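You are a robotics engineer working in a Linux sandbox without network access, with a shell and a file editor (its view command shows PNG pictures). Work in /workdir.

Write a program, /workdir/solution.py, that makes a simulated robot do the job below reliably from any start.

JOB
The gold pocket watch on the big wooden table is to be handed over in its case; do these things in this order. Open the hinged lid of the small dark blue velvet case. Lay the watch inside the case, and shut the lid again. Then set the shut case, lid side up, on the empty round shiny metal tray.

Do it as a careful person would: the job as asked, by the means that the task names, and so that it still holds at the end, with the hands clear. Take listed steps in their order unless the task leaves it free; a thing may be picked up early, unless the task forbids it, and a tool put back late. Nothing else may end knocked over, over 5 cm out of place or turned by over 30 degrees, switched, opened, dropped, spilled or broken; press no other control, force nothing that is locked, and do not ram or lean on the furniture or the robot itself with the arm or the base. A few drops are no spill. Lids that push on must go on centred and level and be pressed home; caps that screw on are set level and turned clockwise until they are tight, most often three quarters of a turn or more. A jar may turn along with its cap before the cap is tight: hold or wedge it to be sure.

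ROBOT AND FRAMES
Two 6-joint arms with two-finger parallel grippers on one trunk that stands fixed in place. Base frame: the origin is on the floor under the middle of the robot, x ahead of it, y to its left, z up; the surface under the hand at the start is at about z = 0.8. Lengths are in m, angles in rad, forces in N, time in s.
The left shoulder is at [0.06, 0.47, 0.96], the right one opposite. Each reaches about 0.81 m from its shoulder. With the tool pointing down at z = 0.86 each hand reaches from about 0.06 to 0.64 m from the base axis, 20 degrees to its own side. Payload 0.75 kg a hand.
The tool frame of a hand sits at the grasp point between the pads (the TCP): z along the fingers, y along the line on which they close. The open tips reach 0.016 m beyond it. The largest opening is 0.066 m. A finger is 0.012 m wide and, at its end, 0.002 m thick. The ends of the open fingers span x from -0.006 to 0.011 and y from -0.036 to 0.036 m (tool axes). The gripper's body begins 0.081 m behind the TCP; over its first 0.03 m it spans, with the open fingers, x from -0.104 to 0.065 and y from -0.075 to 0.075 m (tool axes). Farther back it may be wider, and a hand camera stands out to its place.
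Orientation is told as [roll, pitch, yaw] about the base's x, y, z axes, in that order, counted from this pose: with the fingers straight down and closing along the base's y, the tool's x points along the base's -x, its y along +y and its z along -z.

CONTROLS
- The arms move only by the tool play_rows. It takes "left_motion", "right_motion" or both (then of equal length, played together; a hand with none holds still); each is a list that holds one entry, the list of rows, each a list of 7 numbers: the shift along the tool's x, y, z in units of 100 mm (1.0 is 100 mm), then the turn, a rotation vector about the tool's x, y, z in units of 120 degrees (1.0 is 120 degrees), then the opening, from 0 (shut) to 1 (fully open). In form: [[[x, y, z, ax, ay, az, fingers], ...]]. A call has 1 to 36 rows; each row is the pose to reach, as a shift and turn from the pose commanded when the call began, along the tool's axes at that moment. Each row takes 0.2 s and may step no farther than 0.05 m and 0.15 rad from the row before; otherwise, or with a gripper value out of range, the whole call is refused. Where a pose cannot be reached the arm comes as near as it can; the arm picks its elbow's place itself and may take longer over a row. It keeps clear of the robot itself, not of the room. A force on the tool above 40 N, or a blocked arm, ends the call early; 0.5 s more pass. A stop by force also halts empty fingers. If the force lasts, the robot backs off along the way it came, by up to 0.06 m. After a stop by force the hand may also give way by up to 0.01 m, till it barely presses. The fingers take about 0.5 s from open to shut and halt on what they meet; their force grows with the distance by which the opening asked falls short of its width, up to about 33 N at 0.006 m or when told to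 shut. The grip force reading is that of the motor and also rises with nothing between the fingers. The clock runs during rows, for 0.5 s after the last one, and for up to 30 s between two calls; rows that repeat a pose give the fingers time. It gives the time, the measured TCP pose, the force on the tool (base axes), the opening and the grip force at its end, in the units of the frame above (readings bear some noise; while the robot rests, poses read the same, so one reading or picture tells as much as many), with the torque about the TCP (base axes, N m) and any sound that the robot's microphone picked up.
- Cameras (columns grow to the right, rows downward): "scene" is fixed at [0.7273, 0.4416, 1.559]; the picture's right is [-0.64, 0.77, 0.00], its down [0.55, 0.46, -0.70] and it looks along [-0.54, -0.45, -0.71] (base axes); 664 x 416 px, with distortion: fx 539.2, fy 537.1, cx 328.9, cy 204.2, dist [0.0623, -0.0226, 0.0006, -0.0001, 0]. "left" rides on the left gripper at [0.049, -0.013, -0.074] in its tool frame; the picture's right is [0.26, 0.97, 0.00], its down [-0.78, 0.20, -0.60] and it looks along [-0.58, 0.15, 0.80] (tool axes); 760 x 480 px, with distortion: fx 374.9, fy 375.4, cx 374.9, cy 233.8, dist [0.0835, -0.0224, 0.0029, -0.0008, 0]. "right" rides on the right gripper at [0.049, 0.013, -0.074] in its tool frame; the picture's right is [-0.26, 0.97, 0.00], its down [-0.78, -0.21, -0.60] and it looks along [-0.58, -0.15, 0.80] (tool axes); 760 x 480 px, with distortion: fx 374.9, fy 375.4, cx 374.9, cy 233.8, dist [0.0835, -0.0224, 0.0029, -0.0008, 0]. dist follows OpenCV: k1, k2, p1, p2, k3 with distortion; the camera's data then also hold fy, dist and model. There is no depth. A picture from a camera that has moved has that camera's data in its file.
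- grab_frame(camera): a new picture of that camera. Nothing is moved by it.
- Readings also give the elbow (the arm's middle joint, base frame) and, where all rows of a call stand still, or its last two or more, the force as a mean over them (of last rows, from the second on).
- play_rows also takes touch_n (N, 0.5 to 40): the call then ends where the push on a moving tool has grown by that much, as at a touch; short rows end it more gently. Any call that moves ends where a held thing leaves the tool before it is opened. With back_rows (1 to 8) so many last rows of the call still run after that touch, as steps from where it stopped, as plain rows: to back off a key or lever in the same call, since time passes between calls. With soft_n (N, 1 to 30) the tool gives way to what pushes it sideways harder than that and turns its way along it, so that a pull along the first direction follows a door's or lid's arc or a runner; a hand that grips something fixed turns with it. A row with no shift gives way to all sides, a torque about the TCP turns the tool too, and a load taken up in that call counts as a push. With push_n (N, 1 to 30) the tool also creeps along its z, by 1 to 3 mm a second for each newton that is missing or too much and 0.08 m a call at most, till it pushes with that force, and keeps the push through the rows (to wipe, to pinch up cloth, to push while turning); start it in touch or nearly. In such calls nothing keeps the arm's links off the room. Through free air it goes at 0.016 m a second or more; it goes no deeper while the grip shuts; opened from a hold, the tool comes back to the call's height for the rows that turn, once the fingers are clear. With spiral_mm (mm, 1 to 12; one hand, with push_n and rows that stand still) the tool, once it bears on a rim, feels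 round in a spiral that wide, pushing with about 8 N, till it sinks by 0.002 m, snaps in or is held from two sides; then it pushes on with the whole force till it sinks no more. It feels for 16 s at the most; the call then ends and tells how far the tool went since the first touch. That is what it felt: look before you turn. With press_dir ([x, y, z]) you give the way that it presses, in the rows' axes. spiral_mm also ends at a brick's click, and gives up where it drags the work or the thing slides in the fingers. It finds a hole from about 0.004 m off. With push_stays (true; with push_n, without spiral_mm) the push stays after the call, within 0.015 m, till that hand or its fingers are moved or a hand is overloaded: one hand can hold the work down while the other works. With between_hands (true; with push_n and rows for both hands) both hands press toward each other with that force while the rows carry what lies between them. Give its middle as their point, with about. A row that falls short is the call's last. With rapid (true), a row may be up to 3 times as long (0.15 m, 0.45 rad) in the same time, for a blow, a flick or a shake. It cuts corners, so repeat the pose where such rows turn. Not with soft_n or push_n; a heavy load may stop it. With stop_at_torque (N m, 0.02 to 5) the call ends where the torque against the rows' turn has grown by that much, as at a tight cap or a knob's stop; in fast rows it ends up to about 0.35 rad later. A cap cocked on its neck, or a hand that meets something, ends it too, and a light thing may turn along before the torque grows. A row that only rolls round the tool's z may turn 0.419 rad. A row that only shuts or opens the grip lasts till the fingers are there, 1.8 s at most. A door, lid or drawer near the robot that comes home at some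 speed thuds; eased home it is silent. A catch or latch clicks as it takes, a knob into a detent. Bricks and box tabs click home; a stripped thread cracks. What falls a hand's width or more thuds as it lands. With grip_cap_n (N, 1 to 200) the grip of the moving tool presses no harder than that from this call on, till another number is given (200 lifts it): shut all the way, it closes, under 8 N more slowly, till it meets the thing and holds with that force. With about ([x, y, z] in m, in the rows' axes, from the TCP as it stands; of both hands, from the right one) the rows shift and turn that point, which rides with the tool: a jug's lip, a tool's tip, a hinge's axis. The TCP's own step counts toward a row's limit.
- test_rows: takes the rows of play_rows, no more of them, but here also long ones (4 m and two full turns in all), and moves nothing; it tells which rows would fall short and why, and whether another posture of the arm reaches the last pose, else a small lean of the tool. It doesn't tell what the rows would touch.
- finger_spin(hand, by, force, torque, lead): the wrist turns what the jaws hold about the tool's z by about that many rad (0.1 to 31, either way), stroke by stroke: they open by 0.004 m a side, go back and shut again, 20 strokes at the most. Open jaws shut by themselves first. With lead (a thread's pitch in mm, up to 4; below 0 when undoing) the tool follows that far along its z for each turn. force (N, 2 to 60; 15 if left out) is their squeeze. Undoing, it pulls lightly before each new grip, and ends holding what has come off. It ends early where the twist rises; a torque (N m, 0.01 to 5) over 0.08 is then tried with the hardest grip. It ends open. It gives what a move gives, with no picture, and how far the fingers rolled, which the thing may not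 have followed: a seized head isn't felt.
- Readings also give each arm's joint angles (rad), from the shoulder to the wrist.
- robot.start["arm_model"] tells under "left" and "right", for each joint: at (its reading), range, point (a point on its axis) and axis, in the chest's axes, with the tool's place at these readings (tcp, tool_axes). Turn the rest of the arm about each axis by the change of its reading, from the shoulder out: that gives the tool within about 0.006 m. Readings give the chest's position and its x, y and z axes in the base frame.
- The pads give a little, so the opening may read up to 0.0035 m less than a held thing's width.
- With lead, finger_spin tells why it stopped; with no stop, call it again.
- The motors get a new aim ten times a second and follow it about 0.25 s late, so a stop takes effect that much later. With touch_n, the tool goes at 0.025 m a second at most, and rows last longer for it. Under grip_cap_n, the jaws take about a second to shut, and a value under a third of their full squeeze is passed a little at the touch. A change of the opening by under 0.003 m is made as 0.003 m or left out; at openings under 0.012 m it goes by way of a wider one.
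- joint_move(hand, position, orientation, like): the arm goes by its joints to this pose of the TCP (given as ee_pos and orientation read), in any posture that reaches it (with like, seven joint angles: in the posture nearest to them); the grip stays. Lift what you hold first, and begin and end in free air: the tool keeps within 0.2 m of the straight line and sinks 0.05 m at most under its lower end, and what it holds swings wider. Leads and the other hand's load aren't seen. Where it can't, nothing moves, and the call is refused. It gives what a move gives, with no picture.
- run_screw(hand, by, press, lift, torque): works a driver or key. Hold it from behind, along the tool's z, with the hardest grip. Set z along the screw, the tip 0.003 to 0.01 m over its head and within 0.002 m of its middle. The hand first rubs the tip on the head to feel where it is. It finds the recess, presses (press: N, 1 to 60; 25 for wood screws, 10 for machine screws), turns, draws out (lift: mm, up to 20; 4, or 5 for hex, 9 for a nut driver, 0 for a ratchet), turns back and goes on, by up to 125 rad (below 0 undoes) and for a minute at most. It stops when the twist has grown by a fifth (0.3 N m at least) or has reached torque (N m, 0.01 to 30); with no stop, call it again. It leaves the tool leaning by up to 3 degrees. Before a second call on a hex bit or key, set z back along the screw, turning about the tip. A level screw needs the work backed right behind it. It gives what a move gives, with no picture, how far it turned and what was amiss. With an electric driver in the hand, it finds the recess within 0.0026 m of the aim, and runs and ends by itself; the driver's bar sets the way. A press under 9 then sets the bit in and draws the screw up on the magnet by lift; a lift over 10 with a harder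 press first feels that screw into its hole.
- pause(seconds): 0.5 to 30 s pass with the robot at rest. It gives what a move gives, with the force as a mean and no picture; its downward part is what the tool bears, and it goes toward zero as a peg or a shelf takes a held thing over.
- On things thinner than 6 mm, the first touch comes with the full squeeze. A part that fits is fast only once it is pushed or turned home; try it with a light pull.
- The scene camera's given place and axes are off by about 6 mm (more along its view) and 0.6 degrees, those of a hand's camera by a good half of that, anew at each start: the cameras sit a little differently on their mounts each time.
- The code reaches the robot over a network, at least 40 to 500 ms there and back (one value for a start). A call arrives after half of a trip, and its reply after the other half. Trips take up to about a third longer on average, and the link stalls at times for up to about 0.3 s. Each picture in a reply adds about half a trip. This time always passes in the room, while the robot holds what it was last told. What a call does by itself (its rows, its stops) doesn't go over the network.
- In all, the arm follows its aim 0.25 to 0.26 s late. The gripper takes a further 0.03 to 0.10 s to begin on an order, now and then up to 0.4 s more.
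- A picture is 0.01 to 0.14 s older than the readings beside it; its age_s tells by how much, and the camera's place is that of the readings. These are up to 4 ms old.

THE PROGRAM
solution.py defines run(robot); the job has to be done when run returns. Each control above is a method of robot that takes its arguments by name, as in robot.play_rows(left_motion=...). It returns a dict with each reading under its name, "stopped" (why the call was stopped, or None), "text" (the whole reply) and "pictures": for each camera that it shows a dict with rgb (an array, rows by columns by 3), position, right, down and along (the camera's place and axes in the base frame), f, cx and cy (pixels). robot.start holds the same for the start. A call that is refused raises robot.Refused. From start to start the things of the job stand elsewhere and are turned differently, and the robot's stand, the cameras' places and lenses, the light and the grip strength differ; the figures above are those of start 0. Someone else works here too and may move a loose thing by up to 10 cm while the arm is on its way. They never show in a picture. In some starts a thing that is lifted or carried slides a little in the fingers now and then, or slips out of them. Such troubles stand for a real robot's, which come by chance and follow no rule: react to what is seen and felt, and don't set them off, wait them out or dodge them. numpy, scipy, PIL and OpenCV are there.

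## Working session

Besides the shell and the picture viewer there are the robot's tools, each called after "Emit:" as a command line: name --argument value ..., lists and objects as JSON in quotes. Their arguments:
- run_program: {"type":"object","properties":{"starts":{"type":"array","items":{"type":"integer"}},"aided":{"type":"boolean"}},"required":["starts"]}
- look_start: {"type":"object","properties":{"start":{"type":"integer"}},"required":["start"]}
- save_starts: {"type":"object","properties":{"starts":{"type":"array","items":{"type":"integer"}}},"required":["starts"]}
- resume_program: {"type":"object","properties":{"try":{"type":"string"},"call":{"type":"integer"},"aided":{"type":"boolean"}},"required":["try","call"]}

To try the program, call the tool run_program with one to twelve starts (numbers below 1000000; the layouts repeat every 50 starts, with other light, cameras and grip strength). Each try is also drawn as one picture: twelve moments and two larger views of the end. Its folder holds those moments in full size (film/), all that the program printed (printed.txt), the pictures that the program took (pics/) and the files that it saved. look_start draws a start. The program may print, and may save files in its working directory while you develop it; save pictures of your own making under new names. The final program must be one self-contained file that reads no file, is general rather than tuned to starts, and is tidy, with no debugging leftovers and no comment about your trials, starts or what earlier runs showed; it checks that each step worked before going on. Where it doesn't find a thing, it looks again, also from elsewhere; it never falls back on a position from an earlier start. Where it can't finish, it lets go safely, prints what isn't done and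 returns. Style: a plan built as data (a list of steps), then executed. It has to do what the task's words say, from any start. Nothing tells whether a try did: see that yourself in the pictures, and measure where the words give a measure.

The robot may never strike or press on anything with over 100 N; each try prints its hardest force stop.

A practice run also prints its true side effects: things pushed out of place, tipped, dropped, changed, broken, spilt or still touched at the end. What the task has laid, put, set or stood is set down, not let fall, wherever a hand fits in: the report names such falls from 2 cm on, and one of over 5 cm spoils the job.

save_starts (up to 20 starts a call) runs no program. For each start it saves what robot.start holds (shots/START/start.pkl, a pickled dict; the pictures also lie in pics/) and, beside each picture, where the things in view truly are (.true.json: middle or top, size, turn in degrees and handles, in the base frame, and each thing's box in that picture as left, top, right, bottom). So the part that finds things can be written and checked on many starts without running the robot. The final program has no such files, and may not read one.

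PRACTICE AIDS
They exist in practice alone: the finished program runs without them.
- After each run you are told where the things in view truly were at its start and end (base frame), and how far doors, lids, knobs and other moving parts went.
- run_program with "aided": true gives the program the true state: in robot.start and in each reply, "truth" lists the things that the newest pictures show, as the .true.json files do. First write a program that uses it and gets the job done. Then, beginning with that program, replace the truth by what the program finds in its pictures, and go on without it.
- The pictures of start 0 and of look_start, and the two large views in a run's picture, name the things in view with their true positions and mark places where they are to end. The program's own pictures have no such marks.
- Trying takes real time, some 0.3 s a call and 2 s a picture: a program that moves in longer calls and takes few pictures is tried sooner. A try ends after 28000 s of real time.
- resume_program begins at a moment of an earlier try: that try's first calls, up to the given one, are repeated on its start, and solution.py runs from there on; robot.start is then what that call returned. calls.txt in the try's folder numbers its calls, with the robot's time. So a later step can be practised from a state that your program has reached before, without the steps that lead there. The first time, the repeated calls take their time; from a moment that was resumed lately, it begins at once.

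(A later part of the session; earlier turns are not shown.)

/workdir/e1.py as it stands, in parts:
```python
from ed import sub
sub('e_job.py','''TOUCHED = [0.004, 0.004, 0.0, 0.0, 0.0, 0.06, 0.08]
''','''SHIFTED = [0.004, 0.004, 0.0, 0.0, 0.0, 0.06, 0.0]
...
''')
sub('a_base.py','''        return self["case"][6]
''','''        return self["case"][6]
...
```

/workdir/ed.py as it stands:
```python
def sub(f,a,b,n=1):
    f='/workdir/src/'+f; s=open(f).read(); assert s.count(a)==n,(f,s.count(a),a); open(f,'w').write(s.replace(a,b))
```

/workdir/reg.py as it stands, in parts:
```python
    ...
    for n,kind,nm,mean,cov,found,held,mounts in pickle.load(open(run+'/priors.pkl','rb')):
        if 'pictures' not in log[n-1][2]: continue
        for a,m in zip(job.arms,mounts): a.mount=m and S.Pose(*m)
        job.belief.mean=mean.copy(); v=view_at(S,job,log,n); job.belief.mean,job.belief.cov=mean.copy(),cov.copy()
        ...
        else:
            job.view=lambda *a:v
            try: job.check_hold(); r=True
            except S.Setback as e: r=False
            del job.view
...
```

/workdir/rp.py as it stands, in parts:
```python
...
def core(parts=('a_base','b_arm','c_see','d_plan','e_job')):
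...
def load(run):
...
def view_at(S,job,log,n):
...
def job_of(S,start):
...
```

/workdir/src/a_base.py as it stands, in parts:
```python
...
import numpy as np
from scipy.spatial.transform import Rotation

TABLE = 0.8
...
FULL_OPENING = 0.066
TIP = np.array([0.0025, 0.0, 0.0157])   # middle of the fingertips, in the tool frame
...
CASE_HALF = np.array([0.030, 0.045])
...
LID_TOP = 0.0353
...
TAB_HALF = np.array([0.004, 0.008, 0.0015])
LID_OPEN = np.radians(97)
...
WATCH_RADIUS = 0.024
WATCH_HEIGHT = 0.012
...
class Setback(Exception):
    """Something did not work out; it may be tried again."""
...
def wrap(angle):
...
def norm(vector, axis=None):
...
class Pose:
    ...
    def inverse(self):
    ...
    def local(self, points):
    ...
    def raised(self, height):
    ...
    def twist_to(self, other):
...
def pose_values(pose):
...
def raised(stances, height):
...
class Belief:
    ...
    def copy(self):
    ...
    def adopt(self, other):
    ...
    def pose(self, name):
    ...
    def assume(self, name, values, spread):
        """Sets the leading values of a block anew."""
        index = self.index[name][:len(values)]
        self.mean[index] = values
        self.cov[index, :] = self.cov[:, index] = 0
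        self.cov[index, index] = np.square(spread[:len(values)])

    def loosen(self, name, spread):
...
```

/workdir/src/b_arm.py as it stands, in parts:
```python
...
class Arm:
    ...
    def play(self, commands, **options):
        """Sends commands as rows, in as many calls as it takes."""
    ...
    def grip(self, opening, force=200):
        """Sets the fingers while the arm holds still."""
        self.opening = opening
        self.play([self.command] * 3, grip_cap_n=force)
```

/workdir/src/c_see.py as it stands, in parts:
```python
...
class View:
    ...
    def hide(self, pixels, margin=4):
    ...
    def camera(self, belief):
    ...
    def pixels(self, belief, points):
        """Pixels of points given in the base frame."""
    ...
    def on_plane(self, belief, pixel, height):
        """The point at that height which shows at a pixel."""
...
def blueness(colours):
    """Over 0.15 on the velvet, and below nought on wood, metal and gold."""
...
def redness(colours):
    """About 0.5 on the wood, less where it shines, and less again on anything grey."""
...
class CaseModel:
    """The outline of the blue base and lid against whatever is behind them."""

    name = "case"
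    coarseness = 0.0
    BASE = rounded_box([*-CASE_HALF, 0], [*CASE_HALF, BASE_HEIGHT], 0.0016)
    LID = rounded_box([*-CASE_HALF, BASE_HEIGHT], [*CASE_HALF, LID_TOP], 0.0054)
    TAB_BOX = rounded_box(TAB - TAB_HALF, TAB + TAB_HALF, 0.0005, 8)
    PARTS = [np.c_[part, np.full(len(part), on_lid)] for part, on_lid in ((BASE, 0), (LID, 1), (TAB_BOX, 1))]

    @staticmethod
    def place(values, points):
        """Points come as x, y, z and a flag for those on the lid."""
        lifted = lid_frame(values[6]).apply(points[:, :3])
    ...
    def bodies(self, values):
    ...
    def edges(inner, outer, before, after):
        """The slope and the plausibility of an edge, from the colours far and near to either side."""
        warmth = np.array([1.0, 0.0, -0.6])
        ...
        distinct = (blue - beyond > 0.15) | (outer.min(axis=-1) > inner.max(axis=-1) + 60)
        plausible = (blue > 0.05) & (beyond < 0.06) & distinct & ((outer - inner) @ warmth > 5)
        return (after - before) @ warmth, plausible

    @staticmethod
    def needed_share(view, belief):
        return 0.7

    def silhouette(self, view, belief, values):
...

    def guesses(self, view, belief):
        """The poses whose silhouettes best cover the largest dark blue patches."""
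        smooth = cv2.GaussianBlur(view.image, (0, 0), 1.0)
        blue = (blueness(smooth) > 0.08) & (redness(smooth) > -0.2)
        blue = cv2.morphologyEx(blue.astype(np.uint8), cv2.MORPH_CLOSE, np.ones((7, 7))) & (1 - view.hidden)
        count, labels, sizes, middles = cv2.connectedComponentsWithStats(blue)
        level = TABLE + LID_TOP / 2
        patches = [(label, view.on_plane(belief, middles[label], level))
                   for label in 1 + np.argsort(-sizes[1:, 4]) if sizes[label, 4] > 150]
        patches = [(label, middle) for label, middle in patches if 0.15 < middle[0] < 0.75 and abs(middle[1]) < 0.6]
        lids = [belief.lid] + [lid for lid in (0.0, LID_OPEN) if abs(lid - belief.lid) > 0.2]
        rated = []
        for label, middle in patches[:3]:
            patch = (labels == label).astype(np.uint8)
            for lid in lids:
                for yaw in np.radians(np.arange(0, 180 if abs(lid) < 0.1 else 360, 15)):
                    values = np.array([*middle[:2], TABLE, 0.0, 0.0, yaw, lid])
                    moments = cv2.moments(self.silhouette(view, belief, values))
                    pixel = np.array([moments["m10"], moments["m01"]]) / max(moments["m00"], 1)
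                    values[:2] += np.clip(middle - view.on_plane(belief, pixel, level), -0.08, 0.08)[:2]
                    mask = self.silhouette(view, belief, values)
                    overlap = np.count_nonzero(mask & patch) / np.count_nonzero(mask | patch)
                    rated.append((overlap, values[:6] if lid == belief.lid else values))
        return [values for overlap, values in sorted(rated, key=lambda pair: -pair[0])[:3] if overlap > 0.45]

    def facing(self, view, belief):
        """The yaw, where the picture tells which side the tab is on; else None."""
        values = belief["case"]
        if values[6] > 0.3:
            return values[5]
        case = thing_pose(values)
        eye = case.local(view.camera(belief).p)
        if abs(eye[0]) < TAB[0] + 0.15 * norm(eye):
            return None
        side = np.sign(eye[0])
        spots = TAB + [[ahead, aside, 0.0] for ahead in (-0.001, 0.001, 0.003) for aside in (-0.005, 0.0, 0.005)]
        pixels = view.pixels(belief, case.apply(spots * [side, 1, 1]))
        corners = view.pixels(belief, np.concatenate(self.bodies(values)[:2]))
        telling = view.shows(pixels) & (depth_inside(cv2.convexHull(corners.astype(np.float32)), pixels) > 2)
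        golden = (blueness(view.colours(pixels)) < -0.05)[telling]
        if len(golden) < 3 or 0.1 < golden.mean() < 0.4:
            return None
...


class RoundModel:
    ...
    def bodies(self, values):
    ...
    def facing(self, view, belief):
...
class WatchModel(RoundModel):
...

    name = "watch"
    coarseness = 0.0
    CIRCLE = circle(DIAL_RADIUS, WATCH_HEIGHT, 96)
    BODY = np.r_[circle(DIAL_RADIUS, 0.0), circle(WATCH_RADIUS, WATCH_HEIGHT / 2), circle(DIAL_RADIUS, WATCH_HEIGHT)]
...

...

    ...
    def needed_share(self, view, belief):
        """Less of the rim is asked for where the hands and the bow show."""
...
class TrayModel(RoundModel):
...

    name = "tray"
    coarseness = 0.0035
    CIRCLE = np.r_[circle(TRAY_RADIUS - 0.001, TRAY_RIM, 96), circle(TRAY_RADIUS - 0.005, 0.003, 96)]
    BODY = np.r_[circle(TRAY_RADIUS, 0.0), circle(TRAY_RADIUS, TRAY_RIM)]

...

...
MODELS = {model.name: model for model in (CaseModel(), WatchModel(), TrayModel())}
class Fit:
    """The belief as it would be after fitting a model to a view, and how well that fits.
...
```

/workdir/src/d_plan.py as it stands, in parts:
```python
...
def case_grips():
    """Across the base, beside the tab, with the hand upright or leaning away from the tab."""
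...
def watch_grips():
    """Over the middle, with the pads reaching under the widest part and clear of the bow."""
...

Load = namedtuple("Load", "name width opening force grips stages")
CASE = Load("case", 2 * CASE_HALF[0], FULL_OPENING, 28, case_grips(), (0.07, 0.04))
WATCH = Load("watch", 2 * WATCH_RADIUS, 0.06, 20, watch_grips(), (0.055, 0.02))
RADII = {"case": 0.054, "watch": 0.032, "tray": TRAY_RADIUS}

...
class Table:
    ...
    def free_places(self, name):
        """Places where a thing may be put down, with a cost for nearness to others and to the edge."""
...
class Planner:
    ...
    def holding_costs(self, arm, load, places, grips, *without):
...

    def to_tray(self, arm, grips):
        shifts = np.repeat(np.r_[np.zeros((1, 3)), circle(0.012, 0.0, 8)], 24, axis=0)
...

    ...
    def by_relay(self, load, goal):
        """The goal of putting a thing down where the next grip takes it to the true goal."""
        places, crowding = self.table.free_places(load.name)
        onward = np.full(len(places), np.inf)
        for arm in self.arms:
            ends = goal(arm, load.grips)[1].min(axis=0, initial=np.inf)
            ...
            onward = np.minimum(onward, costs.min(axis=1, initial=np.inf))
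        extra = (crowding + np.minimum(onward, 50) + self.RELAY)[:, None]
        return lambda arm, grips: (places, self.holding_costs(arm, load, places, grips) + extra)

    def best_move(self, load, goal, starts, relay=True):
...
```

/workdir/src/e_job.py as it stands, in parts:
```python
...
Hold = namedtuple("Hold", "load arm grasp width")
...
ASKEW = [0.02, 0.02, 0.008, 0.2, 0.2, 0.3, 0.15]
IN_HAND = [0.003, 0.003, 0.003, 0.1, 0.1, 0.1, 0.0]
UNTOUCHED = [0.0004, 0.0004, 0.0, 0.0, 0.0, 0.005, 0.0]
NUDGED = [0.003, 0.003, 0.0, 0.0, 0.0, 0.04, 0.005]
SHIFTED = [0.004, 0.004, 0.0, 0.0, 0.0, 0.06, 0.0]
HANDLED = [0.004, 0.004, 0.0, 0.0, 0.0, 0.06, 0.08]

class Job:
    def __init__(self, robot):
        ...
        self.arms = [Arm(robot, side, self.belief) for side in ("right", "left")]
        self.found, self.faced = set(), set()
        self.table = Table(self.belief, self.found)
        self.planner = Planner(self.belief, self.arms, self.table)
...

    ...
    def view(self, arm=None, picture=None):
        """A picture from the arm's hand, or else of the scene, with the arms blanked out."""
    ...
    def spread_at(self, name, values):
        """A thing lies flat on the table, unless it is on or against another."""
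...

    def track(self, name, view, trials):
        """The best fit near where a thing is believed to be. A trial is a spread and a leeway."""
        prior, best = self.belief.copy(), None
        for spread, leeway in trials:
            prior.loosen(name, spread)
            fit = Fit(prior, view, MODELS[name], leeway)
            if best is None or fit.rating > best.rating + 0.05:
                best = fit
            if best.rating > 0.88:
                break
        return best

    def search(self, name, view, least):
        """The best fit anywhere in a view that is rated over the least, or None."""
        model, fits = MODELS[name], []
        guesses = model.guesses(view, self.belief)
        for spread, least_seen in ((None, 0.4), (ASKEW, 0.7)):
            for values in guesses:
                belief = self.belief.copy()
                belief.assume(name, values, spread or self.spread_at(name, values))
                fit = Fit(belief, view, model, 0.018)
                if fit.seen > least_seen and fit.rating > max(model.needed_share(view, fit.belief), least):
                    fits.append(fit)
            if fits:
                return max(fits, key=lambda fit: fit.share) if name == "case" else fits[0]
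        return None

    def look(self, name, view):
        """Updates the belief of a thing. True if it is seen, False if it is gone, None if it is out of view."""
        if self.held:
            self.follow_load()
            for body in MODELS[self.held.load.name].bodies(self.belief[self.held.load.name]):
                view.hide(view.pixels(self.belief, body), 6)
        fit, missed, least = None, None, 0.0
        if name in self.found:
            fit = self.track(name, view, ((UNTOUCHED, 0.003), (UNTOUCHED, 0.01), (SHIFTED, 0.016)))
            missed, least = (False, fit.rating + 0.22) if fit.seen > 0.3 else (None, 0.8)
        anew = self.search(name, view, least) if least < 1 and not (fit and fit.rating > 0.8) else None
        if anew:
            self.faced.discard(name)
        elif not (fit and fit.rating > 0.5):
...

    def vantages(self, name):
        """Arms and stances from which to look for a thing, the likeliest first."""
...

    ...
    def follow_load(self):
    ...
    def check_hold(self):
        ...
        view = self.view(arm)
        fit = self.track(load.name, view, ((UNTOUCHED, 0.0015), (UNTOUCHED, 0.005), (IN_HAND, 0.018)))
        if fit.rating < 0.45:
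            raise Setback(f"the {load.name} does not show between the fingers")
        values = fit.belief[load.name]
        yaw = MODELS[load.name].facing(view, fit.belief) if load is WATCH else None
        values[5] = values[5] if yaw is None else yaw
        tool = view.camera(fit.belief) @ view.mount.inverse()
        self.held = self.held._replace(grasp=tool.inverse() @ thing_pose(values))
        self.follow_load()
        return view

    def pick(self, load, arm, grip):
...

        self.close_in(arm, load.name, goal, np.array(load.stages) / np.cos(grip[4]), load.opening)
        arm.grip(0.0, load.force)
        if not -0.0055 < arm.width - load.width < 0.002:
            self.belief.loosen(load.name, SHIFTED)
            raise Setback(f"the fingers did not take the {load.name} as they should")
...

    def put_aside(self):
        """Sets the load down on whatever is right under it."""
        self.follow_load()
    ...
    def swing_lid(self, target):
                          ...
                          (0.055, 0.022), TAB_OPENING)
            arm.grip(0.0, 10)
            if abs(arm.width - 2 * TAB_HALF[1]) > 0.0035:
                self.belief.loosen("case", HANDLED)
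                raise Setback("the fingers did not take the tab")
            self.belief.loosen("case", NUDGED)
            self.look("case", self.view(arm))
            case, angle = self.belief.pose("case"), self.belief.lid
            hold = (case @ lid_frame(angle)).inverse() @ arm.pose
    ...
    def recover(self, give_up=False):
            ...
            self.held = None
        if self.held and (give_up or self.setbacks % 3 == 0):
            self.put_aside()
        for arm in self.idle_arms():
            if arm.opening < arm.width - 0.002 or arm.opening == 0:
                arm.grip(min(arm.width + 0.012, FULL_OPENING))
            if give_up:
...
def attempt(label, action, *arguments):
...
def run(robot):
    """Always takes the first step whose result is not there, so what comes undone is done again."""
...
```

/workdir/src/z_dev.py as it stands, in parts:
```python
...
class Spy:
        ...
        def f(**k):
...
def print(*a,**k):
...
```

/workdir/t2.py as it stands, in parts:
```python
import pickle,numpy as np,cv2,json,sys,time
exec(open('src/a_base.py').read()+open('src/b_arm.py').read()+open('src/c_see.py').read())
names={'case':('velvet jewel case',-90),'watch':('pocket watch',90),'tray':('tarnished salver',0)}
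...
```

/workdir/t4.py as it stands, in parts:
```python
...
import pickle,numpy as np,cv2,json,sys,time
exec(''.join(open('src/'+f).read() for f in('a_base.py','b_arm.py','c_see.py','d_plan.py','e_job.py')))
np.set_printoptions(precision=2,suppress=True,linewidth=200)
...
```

```bash
cd /workdir; cp -r src old/src_013; cat > e2.py <<'E'
from ed import sub
import re
s=open('src/c_see.py').read()
a=s.index('    def guesses(self, view, belief):\n        """The poses whose silhouettes'); b=s.index('    def facing(self, view, belief):\n        """The yaw, where the picture tells')
new='''    def guesses(self, view, belief):
        """The poses whose silhouettes best cover the dark blue patches; a lid as believed is left out."""
        smooth = cv2.GaussianBlur(view.image, (0, 0), 1.0)
        blue = (blueness(smooth) > 0.08) & (redness(smooth) > -0.2)
        blue = cv2.morphologyEx(blue.astype(np.uint8), cv2.MORPH_CLOSE, np.ones((7, 7))) & (1 - view.hidden)
        _, labels, sizes, middles = cv2.connectedComponentsWithStats(blue)
        sizes, level = sizes[:, 4], TABLE + LID_TOP / 2
        patches = [(label, view.on_plane(belief, middles[label], level))
                   for label in 1 + np.argsort(-sizes[1:]) if sizes[label] > 150]
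        patches = [(label, middle) for label, middle in patches if 0.15 < middle[0] < 0.75 and abs(middle[1]) < 0.6]

        def misfit(values, label):
            """What a silhouette lacks of matching a patch and the others that it reaches into."""
            mask = self.silhouette(view, belief, values)
            covered = np.bincount(labels[mask > 0], minlength=len(sizes))
            reached = covered > 0.2 * sizes
            reached[[0, label]] = False, True
            return 1 - covered[reached].sum() / (covered[~reached].sum() + sizes[reached].sum())

        def centred(middle, yaw, lid):
            values = np.array([*middle[:2], TABLE, 0.0, 0.0, yaw, lid])
            moments = cv2.moments(self.silhouette(view, belief, values))
            pixel = np.array([moments["m10"], moments["m01"]]) / max(moments["m00"], 1)
            values[:2] += np.clip(middle - view.on_plane(belief, pixel, level), -0.08, 0.08)[:2]
            return values

        def polished(values, label):
            count = 3 if values[6] in (0.0, belief.lid) else 4
            steps = np.diag([0.015, 0.015, 0.0, 0.0, 0.0, 0.15, 0.25])[[0, 1, 5, 6][:count]]
            best = minimize(lambda amounts: misfit(values + amounts @ steps, label), np.zeros(count),
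                            method="Nelder-Mead",
                            options=dict(initial_simplex=np.eye(count + 1)[:, 1:], xatol=0.1, fatol=0.01, maxfev=120))
            return best.fun, values + best.x @ steps

        rated = []
        for label, middle in patches[:3]:
            seeds = [centred(middle, yaw, lid)
                     for lid in [belief.lid] + [lid for lid in (0.0, 0.8, LID_OPEN) if abs(lid - belief.lid) > 0.3]
                     for yaw in np.radians(np.arange(0, 180 if abs(lid) < 0.1 else 360, 20))]
            seeds.sort(key=lambda values: misfit(values, label))
            nearby = [belief["case"]] if norm(belief["case"][:2] - middle[:2]) < 0.15 else []
            rated += [polished(values, label) for values in seeds[:3] + nearby]
        return [values[:6] if values[6] == belief.lid else values
                for lack, values in sorted(rated, key=lambda pair: pair[0])[:4] if lack < 0.45]

'''
open('src/c_see.py','w').write(s[:a]+new+s[b:])
sub('a_base.py','from scipy.spatial','from scipy.optimize import minimize\nfrom scipy.spatial')
sub('c_see.py','''        plausible = (blue > 0.05) & (beyond < 0.06) & distinct & ((outer - inner) @ warmth > 5)
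        return (after - before) @ warmth, plausible
''','''        plausible = (blue > 0.05) & (beyond < 0.06) & distinct & ((outer - inner) @ warmth > 5)
        in_glare = outer.min(axis=-1) > 4 * inner.max(axis=-1) + 70
        return (after - before) @ warmth, plausible | in_glare
''')
sub('c_see.py','''    def needed_share(view, belief):
        return 0.7
''','''    def needed_share(view, belief):
        return 0.7 if -0.1 < belief.lid < 1.85 else np.inf
''')
s=open('src/e_job.py').read()
a=s.index('    def track(self'); b=s.index('    def vantages')
new='''    def track(self, name, view, trials):
        """The best fit near where a thing is believed to be. A trial is a spread and a leeway."""
        prior, best = self.belief.copy(), None
        for spread, leeway in trials:
            prior.loosen(name, spread)
            fit = Fit(prior, view, MODELS[name], leeway)
            if best is None or fit.rating > best.rating + 0.05:
                best = fit
            if best.rating > 0.88:
                break
        return best

    def search(self, name, view, least):
        """The best fit anywhere in a view that is rated over the least, or None."""
        model, fits = MODELS[name], []
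        guesses = model.guesses(view, self.belief)
        for spread, least_seen in ((None, model.least_seen), (ASKEW, 0.7)):
            for values in guesses:
                belief = self.belief.copy()
                belief.assume(name, values, spread or self.spread_at(name, values))
                fit = Fit(belief, view, model, 0.018)
                if fit.seen > least_seen and fit.rating > max(model.needed_share(view, fit.belief), least):
                    fits.append(fit)
            if fits:
                best = max(fit.share for fit in fits) if name == "case" else 0.0
                return next(fit for fit in fits if fit.share > best - 0.04)
        return None

    def reconciled(self, name, view, anew):
        """A fit that blames the cameras for where a thing was found, if their errors allow that."""
        prior, start = self.belief.copy(), anew.belief.copy()
        prior.loosen(name, UNTOUCHED)
        symmetry = np.pi if name == "case" else 1e-6
        start.mean[start.index[name][5]] += symmetry * np.round((prior[name][5] - start[name][5]) / symmetry)
        fit = Fit(prior, view, MODELS[name], 0.003, start)
        return fit if fit.rating > anew.rating - 0.08 else None

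    def look(self, name, view, widely=True):
        """Updates the belief of a thing. True if it is seen, False if it is gone, None if it is out of view."""
        if self.held:
            self.follow_load()
            for body in MODELS[self.held.load.name].bodies(self.belief[self.held.load.name]):
                view.hide(view.pixels(self.belief, body), 6)
        fit, missed, least = None, None, 0.0
        if name in self.found:
            fit = self.track(name, view, ((UNTOUCHED, 0.003), (UNTOUCHED, 0.01), (SHIFTED, 0.016)))
            missed, least = (False, fit.rating + 0.22) if fit.seen > 0.3 else (None, 0.8)
        anew = self.search(name, view, least) if widely and least < 1 else None
        same = anew and name in self.found & self.inspected and self.reconciled(name, view, anew)
        if anew and not same:
            self.faced.discard(name)
        elif not (same or (fit and fit.rating > 0.5)):
            return missed
        self.belief.adopt((same or anew or fit).belief)
        self.found.add(name)
        if view.block != "scene":
            self.inspected.add(name)
        yaw = MODELS[name].facing(view, self.belief)
        if yaw is not None:
            self.belief.mean[self.belief.index[name][5]] = yaw
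            self.faced.add(name)
        return True

'''
new=new.replace("if widely and least < 1 else None","if widely and not (fit and fit.rating > 0.78) else None")
open('src/e_job.py','w').write(s[:a]+new+s[b:])
sub('e_job.py','''        self.found, self.faced = set(), set()
''','''        # The things whose place is known, whose facing is known, and that a hand has looked at.
        self.found, self.faced, self.inspected = set(), set(), set()
''')
sub('c_see.py','''    name = "case"
    coarseness = 0.0
''','''    name = "case"
    coarseness, least_seen = 0.0, 0.28
''')
sub('c_see.py','''    name = "watch"
    coarseness = 0.0
''','''    name = "watch"
    coarseness, least_seen = 0.0, 0.4
''')
sub('c_see.py','''    coarseness = 0.0035
''','''    coarseness, least_seen = 0.0035, 0.4
''')
E
python3 e2.py; nproc; cat > pert.py <<'E'
"""pert.py GLOB THING STEP: move the prior of logged looks and see whether look() finds the thing again"""
from rp import *
import glob,time,collections
from multiprocessing import Pool
cv2.setNumThreads(1)
def one(run):
    S=core(); rng=np.random.default_rng(1); res=[]
    start,log=load(run); job=job_of(S,start); k=0
    for n,kind,nm,mean,cov,found,held,mounts in pickle.load(open(run+'/priors.pkl','rb')):
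        if kind!='look' or nm!=sys.argv[2] or nm not in found or 'pictures' not in log[n-1][2]: continue
        k+=1
        if k%int(sys.argv[3]) and not held: continue
        def go(shift):
            for a,m in zip(job.arms,mounts): a.mount=m and S.Pose(*m)
            job.belief.mean=mean.copy(); v=view_at(S,job,log,n); job.belief.mean,job.belief.cov=mean.copy(),cov.copy()
            job.found.clear(); job.found|=found; job.inspected=set()
            job.held=held and S.Hold({'case':S.CASE,'watch':S.WATCH}[held[0]],[a for a in job.arms if a.side==held[1]][0],S.Pose(held[2],held[3]),held[4])
            job.belief.mean[job.belief.index[nm][:2]]+=shift
            t=time.time(); r=job.look(nm,v); return r,v.camera(job.belief).inverse()@job.belief.pose(nm),job.belief.lid,v,time.time()-t
        r0,P0,l0,v,_=go(0.0)
        if not r0: continue
        a=rng.uniform(0,6.28); d=rng.uniform(.02,.09); r,P,l,v,t=go(d*np.array([np.cos(a),np.sin(a)]))
        cat=('scene' if v.block=='scene' else 'hand')+('+held' if held else '')+(' pinch' if v.block!='scene' and [x for x in job.arms if x.side==v.block][0].width<.02 else '')
        if not r: out=str(r)
        else:
            tw=P0.twist_to(P); ang=np.degrees(np.linalg.norm(tw[3:])); ang=min(ang,abs(180-ang)) if nm=='case' and l0<.1 else ang if nm=='case' else 0
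            out='ok' if np.linalg.norm(tw[:3])<(.012 if v.block=='scene' else .005) and ang<5 and abs(l-l0)<.1 else 'WRONG'
        res.append((cat,out,f'{run[5:]}:{n}',t,(f'{1000*np.linalg.norm(tw[:3]):.0f}mm {ang:.0f}deg lid{np.degrees(l0):.0f}>{np.degrees(l):.0f} d{1000*d:.0f}' if out=='WRONG' else '')))
    return res
if __name__=='__main__':
    R=sum(Pool(int(sys.argv[4]) if len(sys.argv)>4 else 2).map(one,sorted(glob.glob('runs/'+sys.argv[1]))),[])
    for k,c in sorted(collections.Counter((r[0],r[1]) for r in R).items()): print(k,c)
    print('time',np.mean([r[3] for r in R]),max(r[3] for r in R))
    print([(r[2],r[0],r[4]) for r in R if r[1]=='WRONG'][:25])
    print([(r[2],r[0],r[1]) for r in R if r[1] in('False','None') and 'pinch' not in r[0]][:30])
E
time python3 pert.py '013_start1[3-9]' case 4
```

```text
2
('hand', 'False') 2
('hand', 'ok') 49
('hand pinch', 'False') 2
('hand pinch', 'None') 1
('hand pinch', 'ok') 2
('hand+held', 'False') 2
('hand+held', 'None') 1
('hand+held', 'WRONG') 1
('hand+held', 'ok') 36
('scene', 'False') 2
('scene', 'WRONG') 1
('scene', 'ok') 8
('scene+held', 'ok') 13
time 0.5042470733324687 1.0072927474975586
[('013_start13:49', 'scene', '0mm 1deg lid-24>3 d49'), ('013_start16:80', 'hand+held', '87mm 180deg lid95>95 d48')]
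[('013_start14:87', 'hand', 'False'), ('013_start15:87', 'hand+held', 'False'), ('013_start16:97', 'hand', 'False'), ('013_start16:176', 'scene', 'False'), ('013_start17:126', 'scene', 'False'), ('013_start18:62', 'hand+held', 'False'), ('013_start19:106', 'hand+held', 'None')]
real	0m45.635s
user	1m17.594s
sys	0m0.516s
```

```bash
cd /workdir; cat > f2.py <<'E'
"""f2.py RUN:call[:shiftx,shifty] ... : show search guesses and fits"""
from rp import *
S=core(); ims=[]
for spec in sys.argv[1:]:
    r,call,*sh=spec.split(':'); run='runs/'+r.replace('_','_start'); start,log=load(run); job=job_of(S,start)
    for n,kind,nm,mean,cov,found,held,mounts in pickle.load(open(run+'/priors.pkl','rb')):
        if n!=int(call) or nm!='case' or kind!='look': continue
        for a,m in zip(job.arms,mounts): a.mount=m and S.Pose(*m)
        job.belief.mean=mean.copy(); v=view_at(S,job,log,n); job.belief.mean,job.belief.cov=mean.copy(),cov.copy()
        job.found.clear(); job.found|=found
        job.held=held and S.Hold({'case':S.CASE,'watch':S.WATCH}[held[0]],[a for a in job.arms if a.side==held[1]][0],S.Pose(held[2],held[3]),held[4])
        if held:
            job.follow_load()
            for body in S.MODELS[held[0]].bodies(job.belief[held[0]]): v.hide(v.pixels(job.belief,body),6)
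        print(spec,'prior',np.round(job.belief['case'][[0,1]],3),np.degrees(job.belief['case'][5:]).round())
        if sh: job.belief.mean[job.belief.index['case'][:2]]+=np.array(sh[0].split(','),float)
        im=cv2.cvtColor(v.image.astype('u1'),cv2.COLOR_RGB2BGR); sm=cv2.GaussianBlur(v.image,(0,0),1.)
        blue=(S.blueness(sm)>.08)&(S.redness(sm)>-.2); im[blue]=im[blue]//2+np.uint8([120,0,0])
        for g,col in zip(S.MODELS['case'].guesses(v,job.belief),((0,255,0),(0,255,255),(0,128,255),(0,0,255))):
            b=job.belief.copy(); b.assume('case',g,job.spread_at('case',g)); f=S.Fit(b,v,S.MODELS['case'],.018)
            print('  ',np.round(g[:2],3),np.degrees(g[5:]).round(),'->',np.round(f.belief['case'][:2],3),np.degrees(f.belief['case'][5:]).round(),'%.2f/%.2f/%.1f'%(f.share,f.seen,f.strain))
            cv2.drawContours(im,cv2.findContours(S.MODELS['case'].silhouette(v,f.belief,f.belief['case']),cv2.RETR_LIST,cv2.CHAIN_APPROX_SIMPLE)[0],-1,col,1)
        if v.block=='scene':
            c=v.pixels(job.belief,job.belief['case'][:3]).astype(int); im=im[max(c[1]-60,0):c[1]+60,max(c[0]-95,0):c[0]+95]
        ims.append(cv2.resize(im,(570,360)))
while len(ims)%2: ims.append(ims[0]*0)
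cv2.imwrite('v/a.png',np.vstack([np.hstack(ims[i:i+2]) for i in range(0,len(ims),2)]))
E
python3 f2.py 013_13:49 013_16:80:0.04,0.02 013_14:87:0.05,0 013_15:87:0.05,0 013_16:176:0.03,0 013_18:62:0.05,0
```

```text
013_13:49 prior [ 0.393 -0.234] [160. -24.]
   [ 0.388 -0.238] [161.   0.] -> [ 0.392 -0.234] [161.   3.] 0.80/0.67/0.5
   [ 0.385 -0.236] [162. 105.] -> [ 0.385 -0.232] [159. 107.] 0.65/0.62/0.4
   [ 0.388 -0.237] [161.] -> [ 0.392 -0.234] [161. -24.] 0.76/0.70/0.3
   [ 0.388 -0.237] [342.] -> [ 0.391 -0.234] [341. -23.] 0.65/0.69/0.3
013_16:80:0.04,0.02 prior [ 0.334 -0.062] [-41.  95.]
   [ 0.272 -0.011] [139.] -> [ 0.27  -0.003] [139.  95.] 0.72/0.32/2.1
   [ 0.267 -0.016] [140.] -> [ 0.257 -0.018] [139.  95.] 0.56/0.38/2.1
   [ 0.278 -0.028] [140.  54.] -> [ 0.276 -0.024] [142.  53.] 0.63/0.19/0.3
   [ 0.275 -0.038] [141.  74.] -> [ 0.274 -0.037] [142.  73.] 0.50/0.16/0.2
013_14:87:0.05,0 prior [ 0.401 -0.248] [100.  93.]
   [ 0.401 -0.248] [100.] -> [ 0.4   -0.248] [100.  93.] 1.00/0.53/0.9
013_15:87:0.05,0 prior [ 0.37  -0.275] [281.  94.]
   [ 0.351 -0.197] [103.] -> [ 0.351 -0.195] [101.  94.] 0.78/0.22/0.2
   [ 0.36  -0.196] [101.] -> [ 0.361 -0.193] [101.  94.] 0.88/0.21/0.2
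   [ 0.362 -0.195] [101.] -> [ 0.362 -0.193] [101.  94.] 0.84/0.21/0.2
   [ 0.371 -0.275] [281.] -> [ 0.371 -0.275] [281.  94.] 1.00/0.27/0.1
013_16:176:0.03,0 prior [0.31  0.163] [91.  0.]
   [0.346 0.161] [285.  49.] -> [0.351 0.164] [281.  45.] 0.35/1.00/0.9
   [0.347 0.163] [293.  53.] -> [0.351 0.165] [285.  46.] 0.30/1.00/1.2
   [0.312 0.16 ] [93.] -> [0.312 0.161] [91.  0.] 0.78/1.00/0.6
   [0.345 0.167] [105.  36.] -> [0.352 0.167] [99. 35.] 0.34/1.00/0.7
013_18:62:0.05,0 prior [ 0.45  -0.175] [318.  93.]
   [ 0.385 -0.115] [139.] -> [ 0.386 -0.116] [138.  93.] 1.00/0.16/0.1
   [ 0.388 -0.112] [139.  56.] -> [ 0.389 -0.112] [138.  56.] 1.00/0.16/0.1
   [ 0.385 -0.115] [139.] -> [ 0.386 -0.115] [138.  93.] 1.00/0.16/0.1
   [ 0.395 -0.114] [125.] -> [ 0.391 -0.11 ] [138.  93.] 1.00/0.15/0.8
```

View /workdir/v/a.png

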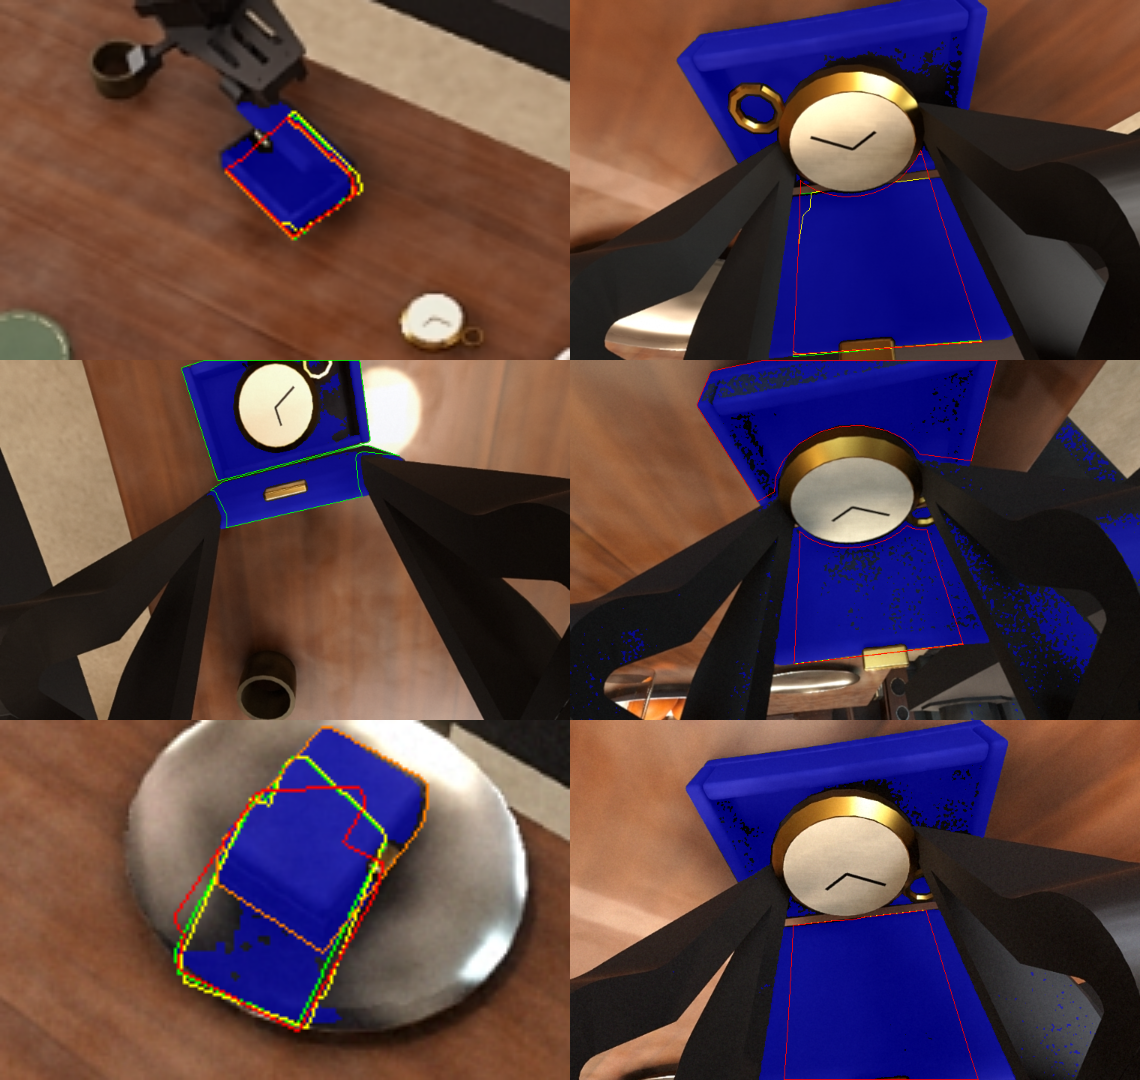

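```bash
cd /workdir; cat > e3.py <<'E'
from ed import sub
sub('c_see.py','''        _, labels, sizes, middles = cv2.connectedComponentsWithStats(blue)
        sizes, level = sizes[:, 4], TABLE + LID_TOP / 2
        patches = [(label, view.on_plane(belief, middles[label], level))
                   for label in 1 + np.argsort(-sizes[1:]) if sizes[label] > 150]
''','''        blue = cv2.morphologyEx(blue, cv2.MORPH_OPEN, np.ones((3, 3)))
        gap = round(0.005 * view.focal[0] / max(view.camera(belief).p[2] - TABLE, 0.08))
        labels = cv2.connectedComponents(cv2.dilate(blue, np.ones((gap + 1, gap + 1))))[1] * blue
        sizes, level = np.bincount(labels.ravel()), TABLE + LID_TOP / 2
        patches = [(label, view.on_plane(belief, np.argwhere(labels == label).mean(axis=0)[::-1], level))
                   for label in 1 + np.argsort(-sizes[1:])[:8] if sizes[label] > 150]
''')
sub('c_see.py','''        rated = []
        for label, middle in patches[:3]:
            seeds = [centred(middle, yaw, lid)
                     for lid in [belief.lid] + [lid for lid in (0.0, 0.8, LID_OPEN) if abs(lid - belief.lid) > 0.3]
                     for yaw in np.radians(np.arange(0, 180 if abs(lid) < 0.1 else 360, 20))]
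            seeds.sort(key=lambda values: misfit(values, label))
            nearby = [belief["case"]] if norm(belief["case"][:2] - middle[:2]) < 0.15 else []
            rated += [polished(values, label) for values in seeds[:3] + nearby]
        return [values[:6] if values[6] == belief.lid else values
                for lack, values in sorted(rated, key=lambda pair: pair[0])[:4] if lack < 0.45]
''','''        def best_with(lids):
            rated = []
            for label, middle in patches[:3]:
                seeds = [centred(middle, yaw, lid) for lid in lids
                         for yaw in np.radians(np.arange(0, 180 if abs(lid) < 0.1 else 360, 20))]
                seeds = sorted(seeds, key=lambda values: misfit(values, label))[:2]
                if belief.lid in lids and norm(belief["case"][:2] - middle[:2]) < 0.15:
                    seeds.append(belief["case"])
                rated += [polished(values, label) for values in seeds]
            return [values for lack, values in sorted(rated, key=lambda pair: pair[0])[:3] if lack < 0.5]

        return ([values[:6] for values in best_with([belief.lid])]
                + best_with([lid for lid in (0.0, 0.8, LID_OPEN) if abs(lid - belief.lid) > 0.3]))
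''')
sub('c_see.py','''a lid as believed is left out."""''','''first those with the lid as believed."""''')
sub('e_job.py','''        for spread, least_seen in ((None, model.least_seen), (ASKEW, 0.7)):
            for values in guesses:
                belief = self.belief.copy()
                belief.assume(name, values, spread or self.spread_at(name, values))
                fit = Fit(belief, view, model, 0.018)
                if fit.seen > least_seen and fit.rating > max(model.needed_share(view, fit.belief), least):
                    fits.append(fit)
            if fits:
                best = max(fit.share for fit in fits) if name == "case" else 0.0
                return next(fit for fit in fits if fit.share > best - 0.04)
        return None
''','''        for askew in (False, True):
            for values in guesses:
                belief = self.belief.copy()
                belief.assume(name, values, ASKEW if askew else self.spread_at(name, values))
                fit = Fit(belief, view, model, 0.018)
                alike = np.abs(wrap(fit.belief[name][5:] - self.belief[name][5:])).max() < 0.3
                least_seen = 0.7 if askew else model.least_seen if alike else 0.5
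                if fit.seen > least_seen and fit.rating > max(model.needed_share(view, fit.belief), least):
                    fits.append(fit)
            if fits:
                best = max(fit.share for fit in fits) if name == "case" else 0.0
                return next(fit for fit in fits if fit.share > best - 0.1)
        return None
''')
sub('c_see.py','coarseness, least_seen = 0.0, 0.28','coarseness, least_seen = 0.0, 0.24')
E
python3 e3.py; time python3 pert.py '01[23]_*' case 4
```

```text
('hand', 'False') 6
('hand', 'None') 2
('hand', 'ok') 140
('hand pinch', 'False') 2
('hand pinch', 'None') 1
('hand pinch', 'ok') 10
('hand+held', 'False') 2
('hand+held', 'None') 7
('hand+held', 'ok') 113
('scene', 'False') 2
('scene', 'WRONG') 1
('scene', 'ok') 18
('scene+held', 'ok') 27
time 0.6230033416402304 1.0787453651428223
[('013_start13:49', 'scene', '0mm 1deg lid-24>3 d49')]
[('012_start10:66', 'hand+held', 'False'), ('012_start10:68', 'hand+held', 'None'), ('012_start11:87', 'hand+held', 'False'), ('012_start11:98', 'hand', 'False'), ('012_start11:128', 'hand', 'False'), ('012_start12:29', 'hand', 'False'), ('012_start6:83', 'hand+held', 'None'), ('012_start6:96', 'hand+held', 'None'), ('012_start7:58', 'hand+held', 'None'), ('012_start9:105', 'hand', 'None'), ('012_start9:152', 'hand', 'None'), ('013_start14:87', 'hand', 'False'), ('013_start16:97', 'hand', 'False'), ('013_start16:176', 'scene', 'False'), ('013_start17:126', 'scene', 'False'), ('013_start19:106', 'hand+held', 'None'), ('013_start2:70', 'hand+held', 'None'), ('013_start2:163', 'hand', 'False'), ('013_start20:114', 'hand+held', 'None')]
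real	2m7.196s
user	4m4.907s
sys	0m1.033s
```

```bash
cd /workdir; cat > e4.py <<'E'
from ed import sub
sub('e_job.py','''        fit = self.track(load.name, view, ((UNTOUCHED, 0.0015), (UNTOUCHED, 0.005), (IN_HAND, 0.018)))
        if fit.rating < 0.45:
            raise Setback(f"the {load.name} does not show between the fingers")
        values = fit.belief[load.name]
''','''        fit = self.track(load.name, view, ((UNTOUCHED, 0.0015), (UNTOUCHED, 0.005), (IN_HAND, 0.018)))
        for sunk in (0.01, 0.02, 0.03) if fit.rating < 0.7 and load is CASE else ():
            self.belief.assume(load.name, pose_values((arm.pose @ grasp).raised(-sunk)), IN_HAND)
            fit = max(fit, self.track(load.name, view, ((IN_HAND, 0.008),)), key=lambda fit: fit.rating)
        if fit.rating < 0.45:
            self.put_down()
            raise Setback(f"the {load.name} does not show between the fingers")
        values = fit.belief[load.name]
''')
sub('e_job.py','''        self.follow_load()
        return view
''','''        self.follow_load()
        if self.held.grasp.local(TIP)[2] > load.highest_hold:
            self.put_down()
            raise Setback(f"the {load.name} has slid down in the fingers")
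        return view
''')
sub('d_plan.py','''Load = namedtuple("Load", "name width opening force grips stages")
CASE = Load("case", 2 * CASE_HALF[0], FULL_OPENING, 28, case_grips(), (0.07, 0.04))
WATCH = Load("watch", 2 * WATCH_RADIUS, 0.06, 20, watch_grips(), (0.055, 0.02))
''','''Load = namedtuple("Load", "name width opening force grips stages highest_hold")
CASE = Load("case", 2 * CASE_HALF[0], FULL_OPENING, 28, case_grips(), (0.07, 0.04), 0.017)
WATCH = Load("watch", 2 * WATCH_RADIUS, 0.06, 20, watch_grips(), (0.055, 0.02), WATCH_HEIGHT)
''')
sub('e_job.py','''    def put_aside(self):
''','''    def put_down(self):
''')
sub('e_job.py','''        if self.held and (give_up or self.setbacks % 3 == 0):
            self.put_aside()
''','''        if self.held and (give_up or self.setbacks % 3 == 0):
            attempt("putting aside", self.bring, self.held.load, self.planner.to_table(self.held.load), None, False)
            if self.held:
                self.put_down()
''')
sub('d_plan.py','''    def to_tray(self, arm, grips):''','''    def to_table(self, load, onward=0.0):
        """The goal of putting a thing on any free place, with a further cost for each."""
        places, crowding = self.table.free_places(load.name)
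        return lambda arm, grips: (places, self.holding_costs(arm, load, places, grips) + (crowding + onward)[:, None])

    def to_tray(self, arm, grips):''')
sub('d_plan.py','''        places, crowding = self.table.free_places(load.name)
        onward = np.full(len(places), np.inf)
''','''        places = self.table.free_places(load.name)[0]
        onward = np.full(len(places), 50.0)
''')
sub('d_plan.py','''        extra = (crowding + np.minimum(onward, 50) + self.RELAY)[:, None]
        return lambda arm, grips: (places, self.holding_costs(arm, load, places, grips) + extra)
''','''        return self.to_table(load, onward + self.RELAY)
''')
sub('b_arm.py','''        self.play([self.command] * 3, grip_cap_n=force)
''','''        self.play([self.command] * 3, grip_cap_n=force)

    def take(self, width, force):
        """Shuts the fingers, and tells whether they have come to rest on something that wide."""
        self.grip(0.0, force)
        if self.width > width + 0.002:
            self.grip(0.0, force)
        return -0.0045 < self.width - width < 0.002
''')
sub('e_job.py','''        arm.grip(0.0, load.force)
        if not -0.0055 < arm.width - load.width < 0.002:
''','''        if not arm.take(load.width, load.force):
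''')
sub('e_job.py','''            arm.grip(0.0, 10)
            if abs(arm.width - 2 * TAB_HALF[1]) > 0.0035:
''','''            if not arm.take(2 * TAB_HALF[1], 10):
''')
sub('e_job.py','''            self.belief.loosen("case", NUDGED)
            self.look("case", self.view(arm))
''','''            self.belief.loosen("case", NUDGED + [0.03 if self.belief.lid > 0.1 else 0.0])
            self.look("case", self.view(arm), widely=False)
''')
sub('e_job.py','NUDGED = [0.003, 0.003, 0.0, 0.0, 0.0, 0.04, 0.005]','NUDGED = [0.003, 0.003, 0.0, 0.0, 0.0, 0.04]')
sub('a_base.py','''        index = self.index[name]
        self.cov[index, index] += np.square(spread[:len(index)])
''','''        index = self.index[name][:len(spread)]
        self.cov[index, index] += np.square(spread[:len(index)])
''')
sub('e_job.py','''IN_HAND = [0.003, 0.003, 0.003, 0.1, 0.1, 0.1, 0.0]
UNTOUCHED = [0.0004, 0.0004, 0.0, 0.0, 0.0, 0.005, 0.0]
''','''IN_HAND = [0.003, 0.003, 0.003, 0.1, 0.1, 0.1]
UNTOUCHED = [0.0004, 0.0004, 0.0, 0.0, 0.0, 0.005]
''')
sub('e_job.py','0.06, 0.0]\nHANDLED','0.06]\nHANDLED')
E
python3 e4.py; sed -i 's/put_aside/put_down/' src/z_dev.py; grep -h "grip (0.0," runs/01[1-3]_*/trace.txt | awk '{print $5,$7}' | sort | uniq -c | awk '{printf "%s%s:%s ",$2,$3,$1}'; echo; sed -i 's/job.faced={.case.,.watch.}; tot+=1/job.faced=set(); job.inspected=set(found) if n>12 else set(); tot+=1/; s/except S.Setback as e: r=False/except S.Setback as e: r=False; out.append(str(e)[-22:])/; s/job.view=lambda \*a:v/job.view=lambda *a:v; job.put_down=lambda:0/' reg.py; (python3 reg.py '013_start1*' > v/r1.txt &  python3 reg.py '013_start2*' > v/r2.txt; python3 reg.py '012_*' > v/r3.txt; wait); cut -c1-420 v/r1.txt v/r2.txt v/r3.txt
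```

```text
10)15.5:9 10)15.6:40 10)15.7:36 10)15.8:3 10)15.9:2 10)16.0:1 10)17.5:1 10)25.6:1 20)46.4:2 20)46.5:9 20)46.6:8 20)46.7:6 20)46.9:1 20)47.1:2 28)59.5:18 28)59.6:16 28)59.7:13 28)59.8:1 
013_start13 46rc:e9 y1 t0 l3; 49sc:e8 y180 t0 l68; 55rc:e8 y0 t0 l69; 62rc:e8 y0 t0 l68; 69rc:e7 y0 t0 l68; 76rc:e7 y0 t0 l67; 83rc:e7 y0 t0 l67; 90rc:e7 y0 t0 l66; 97rc:e7 y0 t0 l65
013_start14 
013_start15 
013_start16 id down in the fingers; 136lc:GONE; id down in the fingers; 137lc:GONE
013_start17 
013_start18 
013_start19 ow between the fingers; 59sw:GONE; ow between the fingers; 64sw:GONE; 72rw:GONE; 74sw:GONE; 75sw:GONE; 77sw:GONE; ow between the fingers; 97sw:GONE; ow between the fingers; 102sw:GONE; 112sw:GONE; 113sw:GONE; 115sw:GONE; ow between the fingers; 137sw:GONE
547 60.47731065750122
013_start2 
013_start20 39rc:e7 y1 t0 l4
013_start21 
013_start22 
013_start23 46rc:e4 y1 t0 l5
387 30.37300133705139
012_start10 46rc:e3 y0 t0 l4
012_start11 48rc:e8 y1 t0 l5; 57rw:GONE; 126lc:e7 y0 t0 l10; 128lc:e8 y0 t0 l9; 130lc:e8 y0 t0 l8
012_start12 29rc:e5 y1 t0 l5
012_start5 
012_start6 119rc:e3 y0 t0 l4; 121rc:e2 y0 t0 l5
012_start7 33rc:e4 y1 t0 l5
012_start8 
012_start9 
605 38.93530344963074
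```

```bash
cd /workdir; python3 - <<'E'
from ed import sub
sub('e_job.py','NUDGED + [0.03 if self.belief.lid > 0.1 else 0.0])','NUDGED)')
s=open('reg.py').read()
s=s.replace("        if 'pictures' not in log[n-1][2]: continue\n","        n+=kind!='look'\n        if n>len(log) or 'pictures' not in log[n-1][2]: continue\n")
open('reg.py','w').write(s)
E
(python3 reg.py '013_start1*' > v/r1.txt &  python3 reg.py '013_start2*' > v/r2.txt; python3 reg.py '012_*' > v/r3.txt; wait); cut -c1-420 v/r1.txt v/r2.txt v/r3.txt;  python3 tr.py 013_19 69 90 lsmS | grep -v "> R" | cut -c1-200; S=runs/013_start19; ls $S/d07*; python3 mont.py v/a.png 2 0.8 $S/d072_right_watch.jpg $S/d077_scene_watch.jpg
```

```text
013_start13 46rc:e9 y1 t0 l3; 49sc:e8 y180 t0 l68; 55rc:e8 y0 t0 l69; 62rc:e8 y0 t0 l68; 69rc:e7 y0 t0 l68; 76rc:e7 y0 t0 l67; 83rc:e7 y0 t0 l67; 90rc:e7 y0 t0 l66; 97rc:e7 y0 t0 l65
013_start14 
013_start15 id down in the fingers; 19rc:GONE; id down in the fingers; 21rc:GONE; id down in the fingers; 23rc:GONE; id down in the fingers; 25rc:GONE; id down in the fingers; 157lc:GONE; id down in the fingers; 159lc:GONE
013_start16 id down in the fingers; 136lc:GONE; id down in the fingers; 137lc:GONE; id down in the fingers; 138lc:GONE
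013_start17 
013_start18 
013_start19 72rw:GONE; 74sw:GONE; 75sw:GONE; 77sw:GONE; 112sw:GONE; 113sw:GONE; 115sw:GONE
662 70.80472731590271
013_start2 
013_start20 39rc:e7 y1 t0 l4
013_start21 
013_start22 
013_start23 46rc:e4 y1 t0 l5; ow between the fingers; 133lc:GONE
486 38.27407956123352
012_start10 46rc:e3 y0 t0 l4
012_start11 48rc:e8 y1 t0 l5; 57rw:GONE; 126lc:e7 y0 t0 l10; 128lc:e8 y0 t0 l9; 130lc:e8 y0 t0 l8
012_start12 29rc:e5 y1 t0 l5
012_start5 
012_start6 119rc:e3 y0 t0 l4; 121rc:e2 y0 t0 l5
012_start7 33rc:e4 y1 t0 l5
012_start8 
012_start9 
758 47.610982179641724
69 let_go
70 grip (.055,) -> 55.4 f .0
72 look R False .01/1.00/.2 .14/1.00/1.6 .13/1.00/1.6 .25/1.00/.5 .12/1.00/.3 watch ERR[.0 9.1 -15.0] [2.4] ttilt 24
74 look scene .94/1.00/.2 .81/1.00/1.7 .94/1.00/1.0 case lid[96.2] ERR[17.6 -4.1 -.0] [.7] tlid 97.5
74 look scene False .17/1.00/.6 .12/1.00/.6 .17/1.00/.5 .46/1.00/1.1 .21/1.00/.2 watch ERR[.0 9.1 -15.0] [2.4] ttilt 24
74 look scene 1.00/1.00/.0 tray ERR[13.7 -3.7 -.0]
74 find watch
75 look scene False .12/1.00/.5 .12/1.00/.5 .17/1.00/.6 .50/1.00/1.2 .21/1.00/.2 watch ERR[.0 9.1 -15.0] [2.4] ttilt 24
77 look scene False .08/1.00/.4 .12/1.00/.5 .12/1.00/.4 .58/1.00/1.2 .21/1.00/.2 watch ERR[.0 9.1 -15.0] [2.4] ttilt 24
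79 look R .11/1.00/1.0 .49/1.00/1.3 .51/1.00/1.1 1.00/1.00/2.7 watch tilt[-9.7 -21.2] ERR[-6.4 11.6 -1.2] [-1.0] ttilt 24
79 move watch cost 1.8 R grip[-.7 .9 2.5][-53.0 18.0] to[406.8 -198.3 806.0][302.7] final True (.0s)
79 pick watch R
79 close_in R watch
79 hover R
81 look R 1.00/1.00/.7 watch tilt[-10.4 -21.5] ERR[-6.0 11.4 -.4] [-1.5] ttilt 24
83 look R 1.00/1.00/.3 watch tilt[-10.5 -21.4] ERR[-6.1 11.5 -.3] [-3.2] ttilt 24
85 look R 1.00/1.00/.5 watch tilt[-10.4 -21.3] ERR[-6.2 11.8 -.4] [-2.5] ttilt 24
87 look R .81/1.00/5.7 .98/1.00/5.4 1.00/1.00/1.8 watch tilt[-10.1 -21.2] ERR[-5.8 12.0 -.5] [-2.9] ttilt 23
89 look R .52/1.00/5.4 .99/1.00/6.4 .99/1.00/2.0 watch tilt[-9.9 -21.0] ERR[-5.3 11.5 -.6] [-1.5] ttilt 23
90 grip (.0, 20) -> 46.7 f 19.3
runs/013_start19/d072_right_watch.jpg
runs/013_start19/d074_scene_case.jpg
runs/013_start19/d074_scene_tray.jpg
runs/013_start19/d074_scene_watch.jpg
runs/013_start19/d075_scene_watch.jpg
runs/013_start19/d077_scene_watch.jpg
runs/013_start19/d079_right_watch.jpg
```

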